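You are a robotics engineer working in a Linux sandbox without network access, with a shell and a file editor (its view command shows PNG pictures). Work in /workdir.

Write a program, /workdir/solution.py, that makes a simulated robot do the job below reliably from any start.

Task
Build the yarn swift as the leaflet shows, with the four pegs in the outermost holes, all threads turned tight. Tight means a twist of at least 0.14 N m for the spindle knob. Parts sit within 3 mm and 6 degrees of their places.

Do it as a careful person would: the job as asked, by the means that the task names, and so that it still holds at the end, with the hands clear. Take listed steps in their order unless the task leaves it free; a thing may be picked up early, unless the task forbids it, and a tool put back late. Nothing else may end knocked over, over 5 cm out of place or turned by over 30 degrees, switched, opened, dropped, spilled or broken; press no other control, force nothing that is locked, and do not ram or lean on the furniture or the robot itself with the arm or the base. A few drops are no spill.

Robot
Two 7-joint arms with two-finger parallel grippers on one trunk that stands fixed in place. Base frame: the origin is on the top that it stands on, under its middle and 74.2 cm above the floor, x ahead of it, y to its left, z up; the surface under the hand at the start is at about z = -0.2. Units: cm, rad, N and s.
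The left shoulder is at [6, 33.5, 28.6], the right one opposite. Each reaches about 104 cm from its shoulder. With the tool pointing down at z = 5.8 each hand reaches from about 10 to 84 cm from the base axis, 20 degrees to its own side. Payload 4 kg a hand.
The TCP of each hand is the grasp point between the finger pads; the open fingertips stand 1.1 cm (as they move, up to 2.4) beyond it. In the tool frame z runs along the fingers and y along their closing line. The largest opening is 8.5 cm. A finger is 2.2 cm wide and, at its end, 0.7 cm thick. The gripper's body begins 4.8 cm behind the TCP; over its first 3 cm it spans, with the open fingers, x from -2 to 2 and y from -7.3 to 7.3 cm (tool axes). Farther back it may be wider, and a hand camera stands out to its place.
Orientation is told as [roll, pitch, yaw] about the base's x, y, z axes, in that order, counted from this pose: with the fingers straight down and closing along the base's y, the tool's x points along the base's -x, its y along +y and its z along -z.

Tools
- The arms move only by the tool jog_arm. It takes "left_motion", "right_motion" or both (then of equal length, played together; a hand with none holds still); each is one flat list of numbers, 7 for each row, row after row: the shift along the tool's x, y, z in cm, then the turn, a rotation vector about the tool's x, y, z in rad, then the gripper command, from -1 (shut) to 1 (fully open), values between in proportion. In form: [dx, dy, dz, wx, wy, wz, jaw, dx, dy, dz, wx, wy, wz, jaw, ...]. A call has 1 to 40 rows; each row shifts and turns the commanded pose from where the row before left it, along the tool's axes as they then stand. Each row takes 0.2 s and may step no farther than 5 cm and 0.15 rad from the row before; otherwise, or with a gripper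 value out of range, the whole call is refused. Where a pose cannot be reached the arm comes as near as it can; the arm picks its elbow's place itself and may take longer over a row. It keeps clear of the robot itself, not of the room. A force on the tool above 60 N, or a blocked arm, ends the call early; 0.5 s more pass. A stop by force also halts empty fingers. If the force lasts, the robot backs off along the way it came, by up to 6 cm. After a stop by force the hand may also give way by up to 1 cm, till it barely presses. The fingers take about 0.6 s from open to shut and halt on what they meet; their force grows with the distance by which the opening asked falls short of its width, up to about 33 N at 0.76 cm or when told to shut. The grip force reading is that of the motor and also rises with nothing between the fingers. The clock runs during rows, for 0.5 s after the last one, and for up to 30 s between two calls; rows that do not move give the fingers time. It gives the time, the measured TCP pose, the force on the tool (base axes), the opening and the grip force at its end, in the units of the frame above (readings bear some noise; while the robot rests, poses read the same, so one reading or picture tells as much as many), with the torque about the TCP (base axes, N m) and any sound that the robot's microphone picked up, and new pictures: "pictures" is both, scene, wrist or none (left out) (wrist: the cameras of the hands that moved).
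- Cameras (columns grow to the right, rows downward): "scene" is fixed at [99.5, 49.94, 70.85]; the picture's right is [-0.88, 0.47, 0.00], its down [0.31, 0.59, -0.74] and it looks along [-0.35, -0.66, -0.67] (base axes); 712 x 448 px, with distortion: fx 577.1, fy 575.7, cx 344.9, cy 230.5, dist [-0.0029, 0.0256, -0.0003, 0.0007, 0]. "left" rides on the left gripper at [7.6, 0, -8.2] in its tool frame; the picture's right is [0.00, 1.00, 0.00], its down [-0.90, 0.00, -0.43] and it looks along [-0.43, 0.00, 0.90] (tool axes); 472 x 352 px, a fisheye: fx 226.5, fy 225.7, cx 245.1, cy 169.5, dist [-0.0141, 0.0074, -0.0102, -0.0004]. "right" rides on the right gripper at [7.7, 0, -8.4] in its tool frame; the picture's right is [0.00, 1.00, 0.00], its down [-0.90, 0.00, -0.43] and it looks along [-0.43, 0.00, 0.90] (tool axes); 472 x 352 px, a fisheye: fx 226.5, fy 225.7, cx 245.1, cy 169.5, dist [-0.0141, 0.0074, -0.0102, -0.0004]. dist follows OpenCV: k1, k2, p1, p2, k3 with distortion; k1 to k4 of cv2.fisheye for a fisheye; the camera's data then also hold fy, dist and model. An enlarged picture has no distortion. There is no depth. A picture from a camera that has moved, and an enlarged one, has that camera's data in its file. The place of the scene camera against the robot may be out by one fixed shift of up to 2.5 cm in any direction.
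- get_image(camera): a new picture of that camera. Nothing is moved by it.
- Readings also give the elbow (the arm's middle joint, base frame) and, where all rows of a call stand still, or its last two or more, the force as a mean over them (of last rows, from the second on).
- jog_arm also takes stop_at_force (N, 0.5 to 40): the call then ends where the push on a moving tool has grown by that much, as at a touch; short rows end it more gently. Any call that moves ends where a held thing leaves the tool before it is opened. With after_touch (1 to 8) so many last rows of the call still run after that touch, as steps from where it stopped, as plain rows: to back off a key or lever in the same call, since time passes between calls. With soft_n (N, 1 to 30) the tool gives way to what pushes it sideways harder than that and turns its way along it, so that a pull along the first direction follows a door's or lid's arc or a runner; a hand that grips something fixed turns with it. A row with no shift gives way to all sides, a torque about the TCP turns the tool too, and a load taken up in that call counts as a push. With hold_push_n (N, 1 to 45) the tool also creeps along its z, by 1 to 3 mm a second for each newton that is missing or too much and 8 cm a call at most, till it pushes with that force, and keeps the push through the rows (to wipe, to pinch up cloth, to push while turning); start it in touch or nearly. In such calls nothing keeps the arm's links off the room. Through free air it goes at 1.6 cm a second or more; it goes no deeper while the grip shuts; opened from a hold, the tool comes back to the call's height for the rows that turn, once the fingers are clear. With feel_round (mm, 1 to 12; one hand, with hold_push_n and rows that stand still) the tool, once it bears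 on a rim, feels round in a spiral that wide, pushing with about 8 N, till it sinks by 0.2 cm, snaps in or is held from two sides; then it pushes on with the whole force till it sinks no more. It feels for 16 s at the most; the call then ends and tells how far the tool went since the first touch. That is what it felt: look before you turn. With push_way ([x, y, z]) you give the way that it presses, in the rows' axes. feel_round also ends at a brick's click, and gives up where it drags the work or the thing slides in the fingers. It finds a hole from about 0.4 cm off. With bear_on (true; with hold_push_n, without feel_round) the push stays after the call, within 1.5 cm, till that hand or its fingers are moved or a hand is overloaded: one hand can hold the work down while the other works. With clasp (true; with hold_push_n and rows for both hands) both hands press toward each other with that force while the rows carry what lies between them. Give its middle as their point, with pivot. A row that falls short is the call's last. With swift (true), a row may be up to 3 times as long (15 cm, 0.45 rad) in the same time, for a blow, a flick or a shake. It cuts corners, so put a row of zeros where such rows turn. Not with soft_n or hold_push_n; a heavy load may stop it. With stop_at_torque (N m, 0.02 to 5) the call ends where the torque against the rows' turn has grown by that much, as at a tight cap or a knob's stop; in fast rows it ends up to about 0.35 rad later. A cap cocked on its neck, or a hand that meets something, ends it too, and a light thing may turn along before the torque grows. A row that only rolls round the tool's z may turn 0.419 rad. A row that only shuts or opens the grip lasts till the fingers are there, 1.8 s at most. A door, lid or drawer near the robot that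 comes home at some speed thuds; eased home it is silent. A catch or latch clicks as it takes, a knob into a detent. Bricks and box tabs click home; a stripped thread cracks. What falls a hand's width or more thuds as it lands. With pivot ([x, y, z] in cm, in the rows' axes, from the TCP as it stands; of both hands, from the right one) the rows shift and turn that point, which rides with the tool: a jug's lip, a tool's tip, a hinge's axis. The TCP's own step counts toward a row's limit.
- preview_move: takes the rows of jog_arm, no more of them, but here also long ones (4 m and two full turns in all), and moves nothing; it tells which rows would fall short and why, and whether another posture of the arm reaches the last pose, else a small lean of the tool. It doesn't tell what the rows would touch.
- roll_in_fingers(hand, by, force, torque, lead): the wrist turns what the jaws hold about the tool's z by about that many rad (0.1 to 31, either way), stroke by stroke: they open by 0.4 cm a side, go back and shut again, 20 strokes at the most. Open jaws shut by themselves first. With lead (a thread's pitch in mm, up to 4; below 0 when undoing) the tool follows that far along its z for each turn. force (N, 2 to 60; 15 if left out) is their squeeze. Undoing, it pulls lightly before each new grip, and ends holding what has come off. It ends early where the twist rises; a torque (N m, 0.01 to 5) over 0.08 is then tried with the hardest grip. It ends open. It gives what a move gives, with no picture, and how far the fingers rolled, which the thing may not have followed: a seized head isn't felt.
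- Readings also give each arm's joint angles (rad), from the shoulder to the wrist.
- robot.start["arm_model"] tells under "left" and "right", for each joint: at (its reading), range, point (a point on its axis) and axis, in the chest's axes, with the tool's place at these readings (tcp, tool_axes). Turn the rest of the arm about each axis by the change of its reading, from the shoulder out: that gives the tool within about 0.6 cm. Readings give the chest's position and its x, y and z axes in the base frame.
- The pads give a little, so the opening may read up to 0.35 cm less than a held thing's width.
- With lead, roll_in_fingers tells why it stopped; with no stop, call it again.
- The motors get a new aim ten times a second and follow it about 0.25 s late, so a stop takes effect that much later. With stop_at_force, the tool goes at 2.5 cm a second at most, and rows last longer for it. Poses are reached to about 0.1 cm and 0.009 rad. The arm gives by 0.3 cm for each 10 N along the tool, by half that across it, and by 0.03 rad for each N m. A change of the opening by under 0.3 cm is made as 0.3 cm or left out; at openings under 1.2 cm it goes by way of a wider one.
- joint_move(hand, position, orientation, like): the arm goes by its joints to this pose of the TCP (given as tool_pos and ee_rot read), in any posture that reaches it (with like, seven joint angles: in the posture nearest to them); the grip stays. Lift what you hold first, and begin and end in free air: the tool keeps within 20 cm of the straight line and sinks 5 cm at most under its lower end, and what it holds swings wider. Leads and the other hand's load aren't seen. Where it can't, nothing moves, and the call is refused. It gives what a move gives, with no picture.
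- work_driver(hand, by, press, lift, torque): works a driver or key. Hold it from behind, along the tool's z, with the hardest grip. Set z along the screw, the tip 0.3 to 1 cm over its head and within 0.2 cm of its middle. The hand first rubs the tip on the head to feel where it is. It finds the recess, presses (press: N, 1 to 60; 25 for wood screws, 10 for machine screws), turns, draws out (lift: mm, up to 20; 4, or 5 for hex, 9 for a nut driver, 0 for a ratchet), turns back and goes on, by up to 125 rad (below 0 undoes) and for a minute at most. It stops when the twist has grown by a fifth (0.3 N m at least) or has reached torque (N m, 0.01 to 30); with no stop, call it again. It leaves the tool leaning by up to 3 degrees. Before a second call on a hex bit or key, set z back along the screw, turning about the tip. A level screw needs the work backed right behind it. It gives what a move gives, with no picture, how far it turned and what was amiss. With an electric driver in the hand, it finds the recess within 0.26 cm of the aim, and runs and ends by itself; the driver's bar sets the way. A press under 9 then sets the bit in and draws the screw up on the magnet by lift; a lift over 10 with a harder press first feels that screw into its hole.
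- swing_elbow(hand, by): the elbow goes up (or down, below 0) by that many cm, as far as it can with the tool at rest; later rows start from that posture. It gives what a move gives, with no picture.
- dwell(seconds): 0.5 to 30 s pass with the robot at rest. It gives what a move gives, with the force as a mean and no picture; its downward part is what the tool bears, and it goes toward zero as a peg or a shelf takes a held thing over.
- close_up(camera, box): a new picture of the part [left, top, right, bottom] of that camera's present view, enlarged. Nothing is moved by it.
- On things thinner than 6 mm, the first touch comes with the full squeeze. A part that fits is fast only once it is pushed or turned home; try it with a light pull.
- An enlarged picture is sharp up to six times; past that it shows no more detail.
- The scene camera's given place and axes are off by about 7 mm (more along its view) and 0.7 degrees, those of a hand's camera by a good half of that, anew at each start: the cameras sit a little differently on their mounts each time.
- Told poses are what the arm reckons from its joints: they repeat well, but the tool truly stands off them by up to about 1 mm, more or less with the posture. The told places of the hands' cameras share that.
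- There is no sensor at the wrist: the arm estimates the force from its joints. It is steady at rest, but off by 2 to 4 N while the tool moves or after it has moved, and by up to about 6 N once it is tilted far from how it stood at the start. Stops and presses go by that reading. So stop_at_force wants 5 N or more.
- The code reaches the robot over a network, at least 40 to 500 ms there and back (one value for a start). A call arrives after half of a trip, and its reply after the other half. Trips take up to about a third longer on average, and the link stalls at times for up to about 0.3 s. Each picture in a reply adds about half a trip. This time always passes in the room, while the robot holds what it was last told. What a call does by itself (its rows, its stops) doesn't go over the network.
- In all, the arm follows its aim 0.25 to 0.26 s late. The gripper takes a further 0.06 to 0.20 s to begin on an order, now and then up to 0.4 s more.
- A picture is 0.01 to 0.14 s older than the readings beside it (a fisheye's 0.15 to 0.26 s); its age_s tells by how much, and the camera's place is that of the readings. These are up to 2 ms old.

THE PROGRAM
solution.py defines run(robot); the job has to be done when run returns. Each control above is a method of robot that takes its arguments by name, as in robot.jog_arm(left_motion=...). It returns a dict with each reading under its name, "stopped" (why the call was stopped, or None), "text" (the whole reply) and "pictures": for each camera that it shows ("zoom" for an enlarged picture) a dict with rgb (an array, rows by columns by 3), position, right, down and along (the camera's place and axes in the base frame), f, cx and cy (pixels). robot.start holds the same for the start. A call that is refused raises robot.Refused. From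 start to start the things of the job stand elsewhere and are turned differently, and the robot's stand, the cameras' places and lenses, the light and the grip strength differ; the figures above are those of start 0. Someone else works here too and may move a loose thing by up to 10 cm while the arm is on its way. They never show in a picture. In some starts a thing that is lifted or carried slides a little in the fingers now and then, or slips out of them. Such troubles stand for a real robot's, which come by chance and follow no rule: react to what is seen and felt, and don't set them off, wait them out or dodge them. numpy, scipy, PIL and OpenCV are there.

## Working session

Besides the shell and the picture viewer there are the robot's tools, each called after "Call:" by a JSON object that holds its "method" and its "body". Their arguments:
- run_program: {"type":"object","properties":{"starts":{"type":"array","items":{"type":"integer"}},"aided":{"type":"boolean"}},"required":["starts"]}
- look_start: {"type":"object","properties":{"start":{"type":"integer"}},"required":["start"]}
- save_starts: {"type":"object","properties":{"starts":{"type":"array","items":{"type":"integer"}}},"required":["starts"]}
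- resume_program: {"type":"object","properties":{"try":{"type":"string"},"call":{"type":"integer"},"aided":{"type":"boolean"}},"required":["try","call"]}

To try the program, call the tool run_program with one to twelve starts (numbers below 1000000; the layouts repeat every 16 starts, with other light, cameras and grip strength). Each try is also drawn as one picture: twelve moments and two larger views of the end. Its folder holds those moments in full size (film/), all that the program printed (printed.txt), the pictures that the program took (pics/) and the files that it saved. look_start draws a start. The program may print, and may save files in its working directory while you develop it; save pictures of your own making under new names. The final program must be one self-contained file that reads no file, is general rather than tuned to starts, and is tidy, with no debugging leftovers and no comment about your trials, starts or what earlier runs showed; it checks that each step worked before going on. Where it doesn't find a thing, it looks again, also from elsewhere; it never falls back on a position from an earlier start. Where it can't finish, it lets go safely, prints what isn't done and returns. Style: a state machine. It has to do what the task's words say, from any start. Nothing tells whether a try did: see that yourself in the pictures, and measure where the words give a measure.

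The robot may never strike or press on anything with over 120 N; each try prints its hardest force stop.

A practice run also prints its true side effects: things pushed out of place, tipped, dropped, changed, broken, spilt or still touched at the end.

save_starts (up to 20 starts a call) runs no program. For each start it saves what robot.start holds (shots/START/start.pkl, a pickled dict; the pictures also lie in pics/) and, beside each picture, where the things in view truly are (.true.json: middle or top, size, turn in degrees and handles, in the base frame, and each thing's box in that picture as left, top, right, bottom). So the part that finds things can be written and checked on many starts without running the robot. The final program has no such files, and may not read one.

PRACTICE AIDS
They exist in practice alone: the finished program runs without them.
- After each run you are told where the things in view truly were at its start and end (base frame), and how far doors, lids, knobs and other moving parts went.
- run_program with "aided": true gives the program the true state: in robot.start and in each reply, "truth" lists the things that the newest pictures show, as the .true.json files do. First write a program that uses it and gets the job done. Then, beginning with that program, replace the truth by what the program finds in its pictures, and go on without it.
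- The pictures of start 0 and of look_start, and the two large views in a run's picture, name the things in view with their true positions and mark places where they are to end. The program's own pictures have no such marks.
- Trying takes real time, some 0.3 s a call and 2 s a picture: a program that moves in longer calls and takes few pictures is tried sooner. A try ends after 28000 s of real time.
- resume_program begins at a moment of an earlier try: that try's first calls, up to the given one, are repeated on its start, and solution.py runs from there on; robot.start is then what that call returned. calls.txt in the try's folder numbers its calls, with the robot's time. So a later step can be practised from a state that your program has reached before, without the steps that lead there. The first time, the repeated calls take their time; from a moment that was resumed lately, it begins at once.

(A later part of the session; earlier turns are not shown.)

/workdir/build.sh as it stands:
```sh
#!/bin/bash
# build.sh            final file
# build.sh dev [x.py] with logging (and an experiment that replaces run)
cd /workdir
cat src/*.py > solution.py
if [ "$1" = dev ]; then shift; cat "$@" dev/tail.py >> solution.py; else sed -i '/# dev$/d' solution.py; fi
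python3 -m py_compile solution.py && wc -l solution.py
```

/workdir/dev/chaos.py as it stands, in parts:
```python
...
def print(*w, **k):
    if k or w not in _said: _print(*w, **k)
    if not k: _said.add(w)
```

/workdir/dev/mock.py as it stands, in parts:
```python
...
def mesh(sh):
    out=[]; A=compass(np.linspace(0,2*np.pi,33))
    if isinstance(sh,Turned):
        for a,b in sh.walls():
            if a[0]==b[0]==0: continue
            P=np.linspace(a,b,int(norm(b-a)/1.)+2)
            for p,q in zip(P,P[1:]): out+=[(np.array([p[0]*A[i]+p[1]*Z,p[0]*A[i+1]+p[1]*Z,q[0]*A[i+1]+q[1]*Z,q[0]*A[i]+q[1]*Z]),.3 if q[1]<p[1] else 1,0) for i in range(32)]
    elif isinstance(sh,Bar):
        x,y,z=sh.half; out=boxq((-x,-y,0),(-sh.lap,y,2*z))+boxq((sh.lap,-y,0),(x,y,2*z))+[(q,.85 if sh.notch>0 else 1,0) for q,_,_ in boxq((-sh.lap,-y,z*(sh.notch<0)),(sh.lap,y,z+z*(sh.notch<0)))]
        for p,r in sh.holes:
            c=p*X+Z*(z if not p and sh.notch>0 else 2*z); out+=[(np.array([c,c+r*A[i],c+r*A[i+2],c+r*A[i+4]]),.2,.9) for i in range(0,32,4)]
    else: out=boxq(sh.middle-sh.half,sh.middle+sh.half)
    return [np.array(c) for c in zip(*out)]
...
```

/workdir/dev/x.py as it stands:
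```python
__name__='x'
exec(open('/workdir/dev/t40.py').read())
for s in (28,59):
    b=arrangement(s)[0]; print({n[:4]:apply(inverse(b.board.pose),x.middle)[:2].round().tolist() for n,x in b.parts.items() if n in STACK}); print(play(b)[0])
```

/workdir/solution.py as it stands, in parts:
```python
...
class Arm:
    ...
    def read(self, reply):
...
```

```bash
cd /workdir && pkill -f dev/mock.py; cp /tmp/mock0/notes.txt /tmp/notes0_new.txt; cp /tmp/mock13/notes.txt /tmp/notes13_new.txt; cat bak/src_049/*.py dev/tail.py > solution.py; export OMP_NUM_THREADS=1 OPENBLAS_NUM_THREADS=1; (timeout 400 python3 dev/mock.py 0 > /tmp/m0o.txt 2>&1 &) ; timeout 400 python3 dev/mock.py 13 > /tmp/m13o.txt 2>&1; sleep 60; grep -v touch /tmp/m0o.txt | tail -4; grep -v touch /tmp/m13o.txt | tail -4; grep -n "inspect dark\|notch" /tmp/mock0/notes.txt | head; grep -n "inspect dark\|notch" /tmp/mock13/notes.txt | head -20; echo NEW;  grep -n "inspect dark\|notch" /tmp/notes0_new.txt | head; grep -n "inspect dark\|notch" /tmp/notes13_new.txt | head -20
```

```text
Not done: dark arm, pale arm, collar, knob, peg 1, peg 2, peg 3, peg 4
  MOCK 472 laid dark arm -0.1 3.1
real 157 cpu 155 calls 342 from 1198
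13 t 474 off: {'dark arm': 12.96, 'pale arm': 27.4, 'collar': 19.45, 'knob': 32.23, 'peg 1': 34.17, 'peg 2': 29.18, 'peg 3': 24.9, 'peg 4': 21.76}
7:notch [0.01 0.01 0.   0.  ]
8:notch [0.01 0.01 0.   0.  ]
9:notch [0.01 0.01 0.   0.  ]
11:notch [0.28 0.94 1.03 0.28]
12:notch [0.28 0.94 1.03 0.28]
13:notch [0.28 0.94 1.03 0.28]
14:inspect dark arm [ 51.519 -20.686   1.687] 0.58 -> [ 51.534 -20.701   1.688] 3.1 0.65
16:notch [0.01 0.01 0.01 0.02]
17:notch [0.01 0.01 0.01 0.02]
18:notch [0.01 0.01 0.01 0.02]
7:notch [0.01 0.01 0.01 0.01]
8:notch [0.01 0.01 0.01 0.01]
9:notch [0.01 0.01 0.01 0.01]
11:notch [1.02 0.28 0.27 0.9 ]
12:notch [0.28 1.01 0.89 0.26]
13:notch [1.02 0.28 0.27 0.9 ]
14:inspect dark arm [ 52.649 -16.497   1.574] 0.53 -> [ 52.625 -16.503   1.455] 3.11 0.67
16:notch [0.01 0.01 0.01 0.01]
17:notch [0.01 0.01 0.01 0.01]
18:notch [0.01 0.01 0.01 0.01]
31:notch [0.01 0.01 0.01 0.01]
32:notch [0.01 0.01 0.01 0.01]
33:notch [0.01 0.01 0.01 0.01]
90:notch [0.28 0.58 0.26 0.82]
91:notch [0.58 0.28 0.83 0.26]
92:notch [0.28 0.58 0.26 0.84]
93:inspect dark arm [ 52.625 -16.503   1.432] 0.0 -> [ 52.595 -16.494   1.443] 3.13 0.66
NEW
7:notch [0.01 0.01 0.01 0.  ]
8:notch [0.01 0.01 0.   0.  ]
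9:notch [0.01 0.01 0.   0.01]
11:notch [0.29 0.93 1.04 0.28]
12:notch [0.29 0.93 1.04 0.28]
13:notch [0.29 0.93 1.04 0.28]
14:inspect dark arm [ 51.52  -20.688   1.685] 0.58 -> [ 51.534 -20.697   1.693] 3.1 0.67
16:notch [0.01 0.01 0.01 0.02]
17:notch [0.01 0.01 0.01 0.02]
18:notch [0.01 0.01 0.01 0.02]
7:notch [0.01 0.01 0.01 0.01]
8:notch [0.01 0.01 0.01 0.01]
9:notch [0.01 0.01 0.01 0.01]
11:notch [1.02 0.28 0.27 0.9 ]
12:notch [0.28 1.01 0.89 0.26]
13:notch [1.02 0.28 0.27 0.9 ]
14:inspect dark arm [ 52.649 -16.497   1.574] 0.53 -> [ 52.625 -16.503   1.455] 3.11 0.69
16:notch [0.01 0.01 0.01 0.01]
17:notch [0.01 0.01 0.01 0.01]
18:notch [0.01 0.01 0.01 0.01]
31:notch [0.01 0.01 0.01 0.01]
32:notch [0.01 0.01 0.01 0.01]
33:notch [0.01 0.01 0.01 0.01]
90:notch [0.28 0.58 0.26 0.82]
91:notch [0.58 0.28 0.83 0.26]
92:notch [0.28 0.58 0.26 0.84]
93:inspect dark arm [ 52.625 -16.503   1.432] 0.0 -> [ 52.595 -16.494   1.444] 3.13 0.68
```

```bash
cd /workdir && cat src/c_view.py src/d2_fit.py src/d3_find.py
```

```text
# ---------------------------------------------------------------- pictures

class View:
    """A hand camera's picture. `fix` corrects the told pose of the camera, `cast` is its colour cast."""

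    def __init__(self, picture, fix, tool, gap, load=None, cast=0.0):
        self.picture, self.rgb = picture, picture["rgb"].astype(np.float32)
        axes = np.column_stack([picture[k] for k in ("right", "down", "along")])
        self.told = pose(picture["position"], Rotation.from_matrix(axes).as_matrix())
        self.pose = self.told @ fix
        self.focal = np.array([picture["f"], picture.get("fy", picture["f"])])
        self.centre = np.array([picture["cx"], picture["cy"]]) - 0.5
        self.fisheye = picture["dist"] if picture.get("model") == "fisheye" else None
        self.tool, self.gap, self.load, self.cast = tool, gap, load, cast

    def project(self, points):
        """Pixels of points, and which of them lie within the picture."""
        local = apply(inverse(self.pose), np.asarray(points, float))
        off_axis = norm(local[..., :2]) + 1e-9
        angle = np.arctan2(off_axis, local[..., 2])
        if self.fisheye is None:
            radius = np.tan(np.minimum(angle, 1.4))
        else:
            a = np.minimum(angle, 1.3)
            radius = a * (1 + a * a * np.polyval(self.fisheye[::-1], a * a))
        pixels = self.centre + self.focal * local[..., :2] * (radius / off_axis)[..., None]
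        size = np.array(self.rgb.shape[1::-1])
        return pixels, (angle < 1.02) & np.all((pixels > 2) & (pixels < size - 3), axis=-1)

    def sample(self, pixels, image=None):
        return cv2.remap(self.rgb if image is None else image, pixels.astype(np.float32), None,
                         cv2.INTER_LINEAR, borderMode=cv2.BORDER_REPLICATE)

    def colour_at(self, points):
        """Brightness, and the log ratios of red to green and of green to blue."""
        levels = np.median(self.sample(self.project(points[None])[0])[0], axis=0) + 8
        return np.r_[levels.mean(), -np.diff(np.log(levels))]

    @cached_property
    def open_area(self):
        """1 where the picture shows something other than the hand and its load."""
        mask = np.ones(self.rgb.shape[:2], np.uint8)
        hand = [middle + half * BOX_GRID for middle, half in hand_boxes(self.gap)[:9]]
        for points in hand + ([self.load.skin] if self.load else []):
            pixels, _ = self.project(apply(self.tool, points))
            cv2.fillConvexPoly(mask, cv2.convexHull(pixels.round().astype(np.int32)), 0)
        return mask

    @cached_property
    def slopes(self):
        """The colours' gradients along columns and rows, in units of what grain and texture give."""
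        smooth = blur(np.sqrt(self.rgb + 12), 1.3 if self.fisheye is None else 0.6)
        slopes = [cv2.Scharr(smooth, -1, *order) for order in ((1, 0), (0, 1))]
        size = np.hypot(norm(slopes[0]), norm(slopes[1]))
        # A patterned floor may fill the picture's upper part, so the smoothest of the rest counts too.
        upper, whole = size[20:200, 100:-100], size[20:-20, 100:-100][self.open_area[20:-20, 100:-100] > 0]
        grain = min(2 * np.percentile(upper, 35), 3.5 * np.percentile(whole if whole.size else upper, 15)) + 0.5
        return [slope * self.open_area[..., None] / np.float32(grain) for slope in slopes]

    def shows(self, points):
        """Pixels of points, and which are neither outside the picture nor behind the hand."""
        pixels, inside = self.project(points)
        index = np.where(inside[..., None], pixels, 0).astype(int)
        return pixels, inside & (self.open_area[index[..., 1], index[..., 0]] > 0)

    def merit(self, points):
        """Greater where the points are seen from near and from straight above."""
        sight = self.pose[:3, 3] - points
        return 30 * np.maximum(sight[..., 2], 0) ** 3 / norm(sight) ** 4

    def in_hand(self):
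        """The same picture in the frame of the tool that took it, with the hand not masked out."""
        view = View(self.picture, np.eye(4), np.eye(4), self.gap)
        view.pose, view.open_area = inverse(self.tool) @ self.pose, np.ones_like(self.open_area)
        return view

    def from_above(self, points):
        """The picture redrawn on a grid of points, and where that is valid."""
        pixels, valid = self.shows(points)
        return self.sample(pixels), valid


def grid(frame, half_x, half_y, step):
    """Points on the x-y plane of a frame: rows along y, columns along x."""
    x, y = np.meshgrid(np.arange(-half_x, half_x, step), np.arange(-half_y, half_y, step))
    return apply(frame, np.dstack([x, y, np.zeros_like(x)]))


def blur(image, sigma):
    return cv2.GaussianBlur(np.asarray(image, np.float32), (0, 0), sigma)


def vertex(before, here, after):
    """Where a parabola through three samples peaks, counted from the middle one."""
    return np.clip(0.5 * (after - before) / np.maximum(2 * here - before - after, 1e-9), -1, 1)


# ---------------------------------------------------------------- measuring by edges

SIGHT_STEPS = 0.04 + 14 * np.linspace(0, 1, 40) ** 2


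def sight_lines(points, view):
    return points[:, None] + unit(view.pose[:3, 3] - points)[:, None] * SIGHT_STEPS[:, None]


def unhidden(points, view, others):
    return distance_to(others, sight_lines(points, view)[:, 4:], 0.1).min(1) > 0


def edges_in_sight(body, view, others, most=320):
    """Points and directions of the body's edges that nothing hides from a view."""
    eye = view.pose[:3, 3]
    points, along = np.hsplit(body.edges(eye), 2)
    keep = np.flatnonzero(view.shows(points)[1] & (norm(np.cross(unit(eye - points), along)) > 0.3))
    keep = keep[::len(keep) // (2 * most) + 1]
    if len(keep):
        in_front = body.distance(sight_lines(points[keep], view)).min(1) > -0.008
        keep = keep[in_front & unhidden(points[keep], view, others)]
    return points[keep], along[keep]


def edge_evidence(body, view, others, reach):
    """For each edge point: the way across it, its scale, and offsets (cm) and strengths of edges nearby."""
    points, along = edges_in_sight(body, view, others)
    if len(points) < 8:
        return None
    across = unit(np.cross(along, points - view.pose[:3, 3]))
    pixels, ahead, aside = (view.project(points + 0.01 * way)[0] for way in (0, along, across))
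    tangent = unit(ahead - pixels)
    normal = tangent[:, ::-1] * (1, -1)
    per_cm = np.sum((aside - pixels) * normal, axis=1) / 0.01
    count = int(reach * np.median(np.abs(per_cm))) + 4
    steps = np.arange(-count, count + 1)
    probes = pixels[:, None] + steps[:, None] * normal[:, None]
    slope = np.stack([view.sample(probes, image) for image in view.slopes], -1)
    sharp, skew = (norm(np.einsum("nmcd,nd->nmc", slope, way)) for way in (normal, tangent))
    before, here, after = sharp[:, :-2], sharp[:, 1:-1], sharp[:, 2:]
    strength = here ** 2 / (here ** 2 + 1 + 6 * skew[:, 1:-1] ** 2) * (here >= before) * (here > after)
    strength *= 0.7 + 0.3 * here / (here + 4)
    offsets = (steps[1:-1] + vertex(before, here, after)) / per_cm[:, None]
    best = np.argsort(np.abs(offsets) / (20 * reach) - strength, axis=1)[:, :5]
    return (points, across, np.abs(per_cm),
            np.take_along_axis(offsets, best, 1), np.take_along_axis(strength, best, 1))


def fit(body, views, shift, turn, others=(), about=None, growth=0.0):
    """Move a body until its edges lie on those in the views.

    `shift`, `turn` and `growth` tell how far off it may be, along the axes of the frame `about`.
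    """
    about = pose(body.middle, body.pose[:3, :3]) if about is None else about
    spread = np.r_[np.broadcast_to(shift, 3), np.broadcast_to(turn, 3), growth] + 1e-6
    relative, values = inverse(about) @ body.pose, np.zeros(7)
    reach = np.clip(2 * max(spread[:3].max(), 2 * spread[3:6].max()), 0.3, 4)
    trials = np.random.default_rng(0).normal(size=(40, 7)) * np.linspace(0, 1.1, 40)[:, None] ** 0.4
    result, last = Body(body.shape, body.pose), False
    while True:
        seen = [e for e in (edge_evidence(result, view, others, reach) for view in views) if e]
        if not seen:
            return Body(body.shape, body.pose)
        points, across, per_cm, offsets, strength = (np.concatenate(column) for column in zip(*seen))
        frame = result.pose @ inverse(relative)
        points, across = apply(inverse(frame), points), across @ frame[:3, :3]
        lever = np.c_[across, np.cross(points, across), np.sum(points * across, axis=1)] * spread
        outer = (lever[:, :, None] * lever[:, None]).reshape(-1, 49)
        steps = trials * np.minimum(1, 0.5 * reach / (np.abs(lever).max(0) + 1e-9))
        steps = steps[:1 if last else None]
        for width in np.geomspace(reach / 4, reach / 9, 10):
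            variance = width ** 2 + body.shape.flutes ** 2 + (0.6 / per_cm) ** 2
            miss = offsets.T[:, None].copy() - steps @ lever.T
            match = strength.T[:, None] * np.exp(-0.5 * np.minimum(miss ** 2 / variance, 60))
            weight = 0.25 * match / ((match.sum(0) + 0.2) * variance)
            stiffness = (weight.sum(0) @ outer).reshape(-1, 7, 7) + np.eye(7)
            pull = np.sum(weight * miss, axis=0) @ lever - (values + steps)
            steps = steps + np.linalg.solve(stiffness, pull[..., None])[..., 0]
        facing = across ** 2 + 0.001
        support = np.cbrt(np.prod(match.max(0) @ facing / facing.sum(0), axis=1))
        globals()['_D'] = (match.max(0) @ facing / facing.sum(0))[0]  # dev
        best = np.argmax(support - 0.002 * norm(values + steps) ** 2)
        values, change = values + steps[best], steps[best] * spread
        # Few edges, or loosely matched ones, are borne out by chance more easily.
        worth = min(1, len(points) / 30) * (1 - 5 * body.shape.flutes)
        result = Body(body.shape, frame @ pose(change[:3], change[3:6]) @ relative, worth * support[best], 1 + change[6])
        if last or growth:
            return result
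        reach, last = max(reach / 2.5, 0.15), reach < 0.4


# ---------------------------------------------------------------- finding things

def edge_field(views, points):
    """Edges that the views show on a level grid, as complex numbers at twice their angle."""
    field, total = 0, 1e-3
    for view in views:
        image, valid = view.from_above(points)
        smooth = blur(np.sqrt(image + 12), 0.7)
        slope = cv2.Sobel(smooth, -1, 1, 0) + 1j * cv2.Sobel(smooth, -1, 0, 1)
        doubled = -np.sum(slope ** 2, axis=-1)
        weight = cv2.erode(valid.astype(np.uint8), np.ones((5, 5))) * view.merit(points)
        field, total = field + weight * doubled / (np.abs(doubled) + 12), total + weight
    return field / total


def outline(body):
    """A body's edges as seen from straight above."""
    edges = body.edges(body.middle + (0.1, 0, 300))
    edges = edges[::len(edges) // 500 + 1]
    return edges[body.distance(edges[:, None, :3] + np.outer((0.5, 0.9, 1.5), Z)).min(1) > 0.02]


def match_outlines(bodies, views, ground, count):
    """Shift bodies (one shape, variously turned) over a grid, to where their outlines suit the views best."""
    outlines, pace = [outline(body) for body in bodies], (ground[0, 1] - ground[0, 0])[:2]
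    size = [fft.next_fast_len(n + int(norm(bodies[0].shape.half) / norm(pace))) for n in ground.shape[:2]]
    soften = np.exp(-20 * np.add.outer(fft.fftfreq(size[0]) ** 2, fft.fftfreq(size[1]) ** 2))
    field = edge_field(views, ground + np.median(outlines[0][:, 2]) * Z)
    spectrum = (fft.fft2(field, size) * soften).astype(np.complex64)
    marks = [(np.round(e[:, 1::-1] / norm(pace)).astype(int), (e[:, 3] + 1j * e[:, 4]) ** 2) for e in outlines]
    best, which = np.zeros(field.shape, np.float32), np.zeros(field.shape, int)
    for number, (cells, ways) in enumerate(marks):
        template = np.zeros(size, np.complex64)
        np.add.at(template, tuple(cells.T), ways / len(ways))
        score = fft.ifft2(spectrum * fft.fft2(template).conj()).real[:best.shape[0], :best.shape[1]]
        which[score > best] = number
        best = np.maximum(best, score)
    peaks = np.argwhere((best == cv2.dilate(best, np.ones((9, 9)))) & (best > 0.3 * best.max()))
    field, matches = fft.ifft2(spectrum), []
    for peak in map(tuple, peaks):
        # Stripes match an outline along one direction only, so the weaker direction counts too.
        cells, ways = marks[which[peak]]
        seen = field[tuple(((cells + peak) % size).T)]
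        weight = np.abs(ways) - (ways * np.exp(-1j * np.angle(seen.sum()))).real + 1e-6
        score = (best[peak] + np.average((seen * ways.conj()).real, weights=weight)) / 2
        matches.append((which[peak], pose(ground[peak], bearing(pace) * Z) @ bodies[which[peak]].pose, score))
    return sorted(matches, key=lambda match: -match[2])[:count]


def size_board(frame, scale, views, doubts, height_doubt):
    """Fit the board's pose and size, trusting the last result more each round."""
    for doubt in doubts:
        board = fit(Body(kit(scale)["board"], frame), views, (doubt, doubt, height_doubt),
                    (0, 0, doubt / 40), about=frame, growth=doubt / 40)
        frame, scale = board.pose, scale * board.growth
    return Body(kit(scale)["board"], frame, board.support), scale


def find_board(views, height, height_doubt):
    """The board and the kit's scale."""
    scales, yaws = (0.9, 0.925, 0.95, 0.975, 1.0, 1.025), np.arange(0, np.pi, 0.025)
    bodies = [Body(shape, pose(turn=yaw * Z)) for shape in (kit(s)["board"] for s in scales) for yaw in yaws]
    matches, found = match_outlines(bodies, views, grid(pose((52, 0, height)), 55, 70, 0.5), 4), []
    for (number, frame, score), flip, slide in product(matches, (0, np.pi), (0, 3)):
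        if score > 0.75 * matches[0][2]:
            board, scale = size_board(frame @ pose(turn=flip * Z) @ pose(slide * X), scales[number // len(yaws)],
                                      views, (1.0, 0.6, 0.3 + height_doubt, 0.3), height_doubt)
            found.append((score * board.support, board, scale))
    if not found:
        raise Setback("it is nowhere in sight")
    note([(round(float(a), 2), round(float(b.support), 2)) for a, b, _ in found])  # dev
    return max(found, key=lambda entry: entry[0])[1:]


def best_views(body, views, count=4):
    """The views that show a body best."""
    points = apply(body.pose, body.shape.middle + body.shape.half * BOX_GRID[::4])
    return sorted(views, key=lambda view: -np.mean(view.merit(points) * view.shows(points)[1]))[:count]


def resting(shape, turn):
    """A body, so turned, that rests on z = 0 with its middle over the origin."""
    frame = pose(turn=turn)
    return Body(shape, shifted(frame, -at_height(apply(frame, shape.middle), apply(frame, shape.skin)[:, 2].min())))


def overlaps(body, others):
    return np.mean(distance_to(others, body.core) < -0.25) > 0.1


# Lower and upper bounds of colours, as View.colour_at tells them.
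RED_WOOD = (80, 0.14, 0.0), (215, 0.8, 0.8)
DARK_WOOD = (25, 0.0, -0.05), (160, 0.45, 0.42)
PALE_WOOD = (175, -0.08, 0.05), (270, 0.28, 0.6)
PEG_WOOD = (45, 0.2, 0.08), (180, 0.8, 0.9)
NYLON = (175, -0.16, -0.12), (270, 0.16, 0.3)
BRASS = (70, -0.1, 0.48), (270, 0.35, 1.3)
GLEAM = (200, -0.12, -0.05), (270, 0.14, 0.5)
COLOURS = {"base": [RED_WOOD], "cross foot": [RED_WOOD], "dark arm": [DARK_WOOD], "bush": [DARK_WOOD],
           "pale arm": [PALE_WOOD], "collar": [NYLON], "knob": [BRASS, GLEAM], "peg": [PEG_WOOD]}


def colour_match(kind, body, views, others=()):
    """From 0.4 to 1, by how well what can be seen of the body has the colour of its kind."""
    matches, (lows, highs) = [], np.swapaxes(COLOURS[kind], 0, 1)
    for view in views:
        shown = view.shows(body.core)[1] & unhidden(body.core, view, others)
        if shown.any():
            colour = view.colour_at(body.core[shown])
            nearest = np.clip(colour, lows + np.minimum(view.cast, 0), highs + np.maximum(view.cast, 0))
            matches.append(np.exp(-norm((colour - nearest) / (35, 0.08, 0.08)).min() ** 2))
    return 0.4 + 0.6 * np.mean(matches or 0)


def measure(kind, body, views, others, doubts):
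    """Fit a part, trusting the last result more each round.

    It has less support if its colour is wrong, if it has no room, or if it is mostly hidden.
    """
    half = body.shape.half
    turn = np.array([0.6, 0.6, 0 if isinstance(body.shape, Turned) else 0.8]) / np.sqrt(half @ half - half ** 2)
    for doubt in doubts:
        body = fit(body, views, doubt, doubt * turn, others)
    in_sight = max(np.mean(unhidden(body.core, view, others)) for view in views)
    body.support *= colour_match(kind, body, views, others) * (0.5 if overlaps(body, others) else 1) * min(1, in_sight / 0.6)
    return body


def cross_checked(body, views, others):
    """The edges of other things may look like a part from one side, so each view has to bear it out."""
    for view in views:
        if len(edges_in_sight(body, view, others)[0]) > 30:
            body.support = min(body.support, 1.6 * fit(body, [view], 0.1, 0, others).support)
    return body


def likeliest(bodies):
    return max(bodies, key=lambda body: body.support)


def leanings(peg):
    """A peg as it is, and as it may lean when half out of its hole."""
    turns = [pose(0.5 * Z, 0.25 * way) for way in compass(np.arange(8) * np.pi / 4)]
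    return [peg] + [peg.at(peg.pose @ turn) for turn in turns]


def right_way_round(knob, views, expected):
    """A knob as it is or turned end for end: by its dark bore where an end shows, else as expected."""
    twin, vote = knob.turned(np.pi * knob.pose[:3, 0]), 0.5 * knob.pose[:3, 2] @ expected.pose[:3, 2]
    for view, (body, sign) in product(views, ((knob, 1), (twin, -1))):
        pixels, shown = view.shows(apply(body.pose, np.array([ring(0, radius)[:, :3] for radius in (0.35, 0.9)])))
        if shown.all() and unit(body.place - view.pose[:3, 3]) @ body.pose[:3, 2] > 0.3:
            bore, face = np.percentile(view.sample(pixels).sum(-1), 25, axis=1)
            note("bore", sign, round(bore / face, 2))  # dev
            vote += sign if bore < 0.8 * face else -sign
    return knob if vote > 0 else twin


def right_side_up(bar, views, others):
    """A bar as it is or turned over, by whether the ends of its notch show as lines across its upper face."""
    shape, up, contrasts = bar.shape, np.round(bar.pose[2, 2]), []
    for view, end in product(views, (-shape.mouth, shape.mouth)):
        points = grid(bar.pose @ pose((1 + up) * shape.middle + end * X), 1.0, 1.2, 0.1)
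        image, valid = view.from_above(points)
        if up and valid.all() and unhidden(np.vstack(points[::4, ::4]), view, others).all():
            shade = np.log(image.mean(-1) + 10)
            contrasts.append(np.ptp(np.median(2 * shade[:, 3:-3] - shade[:, :-6] - shade[:, 6:], axis=0)))
    note("notch", np.round(contrasts, 2))  # dev
    if contrasts and (np.percentile(contrasts, 30) > 0.3) != (up == shape.notch):
        return bar.turned(np.pi * bar.pose[:3, 0])
    return bar


def rolls_of(kind):
    """The turns about its x at which a part may come to rest."""
    return {"base": (0,), "peg": (np.pi / 2, 0, 1.3, 1.85), "bush": (0, 0.5, np.pi / 2), "collar": (0, 0.45),
            "knob": (0, 0.5, np.pi / 2, np.pi)}.get(kind, (0, 0.33, np.pi / 2))


def sightings(kind, shape, views, ground, others, count=4):
    """Where a part may lie on a grid of points, the likeliest first."""
    found, long = [], shape.half.max()
    for roll in rolls_of(kind):
        level = abs(np.sin(roll)) < 0.1
        yaws = [0] if level and isinstance(shape, Turned) else np.arange(0, (2 - level) * np.pi, 0.45 / long)
        rolled = resting(shape, roll * X)
        bodies = [rolled.at(pose(turn=yaw * Z) @ rolled.pose) for yaw in yaws]
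        guesses = [Body(shape, frame, score) for _, frame, score in match_outlines(bodies, views, ground, 15 * count)]
        guesses = [guess for guess in guesses if not overlaps(guess, others)]
        guesses.sort(key=lambda guess: -guess.support * colour_match(kind, guess, best_views(guess, views, 2)))
        # A lying part has much the same outline when turned by right angles.
        twins = [guess.turned(k * np.pi / 2 * Z) for guess in guesses[:2 * (roll == np.pi / 2)] for k in (1, 2, 3)]
        found += [measure(kind, guess, best_views(guess, views), others, (0.6, 0.3)) for guess in guesses[:count] + twins]
    return sorted(found, key=lambda body: -body.support)
```

```bash
cd /workdir && pkill -f dev/mock.py; sed -i 's/\.85 if sh.notch>0 else 1/.6 if sh.notch>0 else 1/' dev/mock.py; ./build.sh dev; export OMP_NUM_THREADS=1 OPENBLAS_NUM_THREADS=1; timeout 450 python3 dev/mock.py 0 > /tmp/m0.txt 2>&1 & timeout 450 python3 dev/mock.py 13 > /tmp/m13.txt 2>&1; wait; grep -v touch /tmp/m0.txt | tail -4; grep -v touch /tmp/m13.txt | tail -4; grep -h "notch \[0" runs/*/notes.txt 2>/dev/null | head -3; ls runs | tail -30
```

```text
2107 solution.py
  MOCK 154 laid cross foot -0.1 0.0
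The swift is built.
real 172 cpu 169 calls 501 from 1423
0 t 823 off: {}
  MOCK 378 laid knob -0.1 0.0
The swift is built.
real 167 cpu 165 calls 510 from 1423
13 t 842 off: {}
notch [0.02 0.02 0.02 0.02]
notch [0.02 0.02 0.02 0.02]
notch [0.02 0.02 0.02 0.02]
047_start206
048_start66
048_start67
048_start69
048_start75
049_start308
049_start309
049_start310
049_start311
049_start312
049_start313
049_start314
049_start315
049_start316
049_start317
049_start318
049_start319
050_start320
050_start321
050_start322
050_start323
050_start327
050_start328
050_start329
050_start332
050_start333
050_start336
050_start337
050_start338
051_start336
```

```bash
cd /workdir && ./build.sh && grep -n "note(\|# dev\|truth\|open(\|pickle\|_S\b\|snapshot" solution.py; awk 'length>130' solution.py | wc -l; python3 - <<'E'
import ast,re,collections
src=open('/workdir/solution.py').read()
t=ast.parse(src)
names=[]
for n in ast.walk(t):
    if isinstance(n,(ast.FunctionDef,ast.ClassDef)): names.append(n.name)
for n in t.body:
    if isinstance(n,ast.Assign):
        for x in ast.walk(n.targets[0]):
            if isinstance(x,ast.Name): names.append(x.id)
    if isinstance(n,(ast.Import,ast.ImportFrom)):
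        names+= [a.asname or a.name for a in n.names]
for n in names:
    if len(re.findall(r'\b'+n+r'\b',src))<2: print('unused',n)
E
cp solution.py bak/solution_052.py
```

```text
2050 solution.py
0
```

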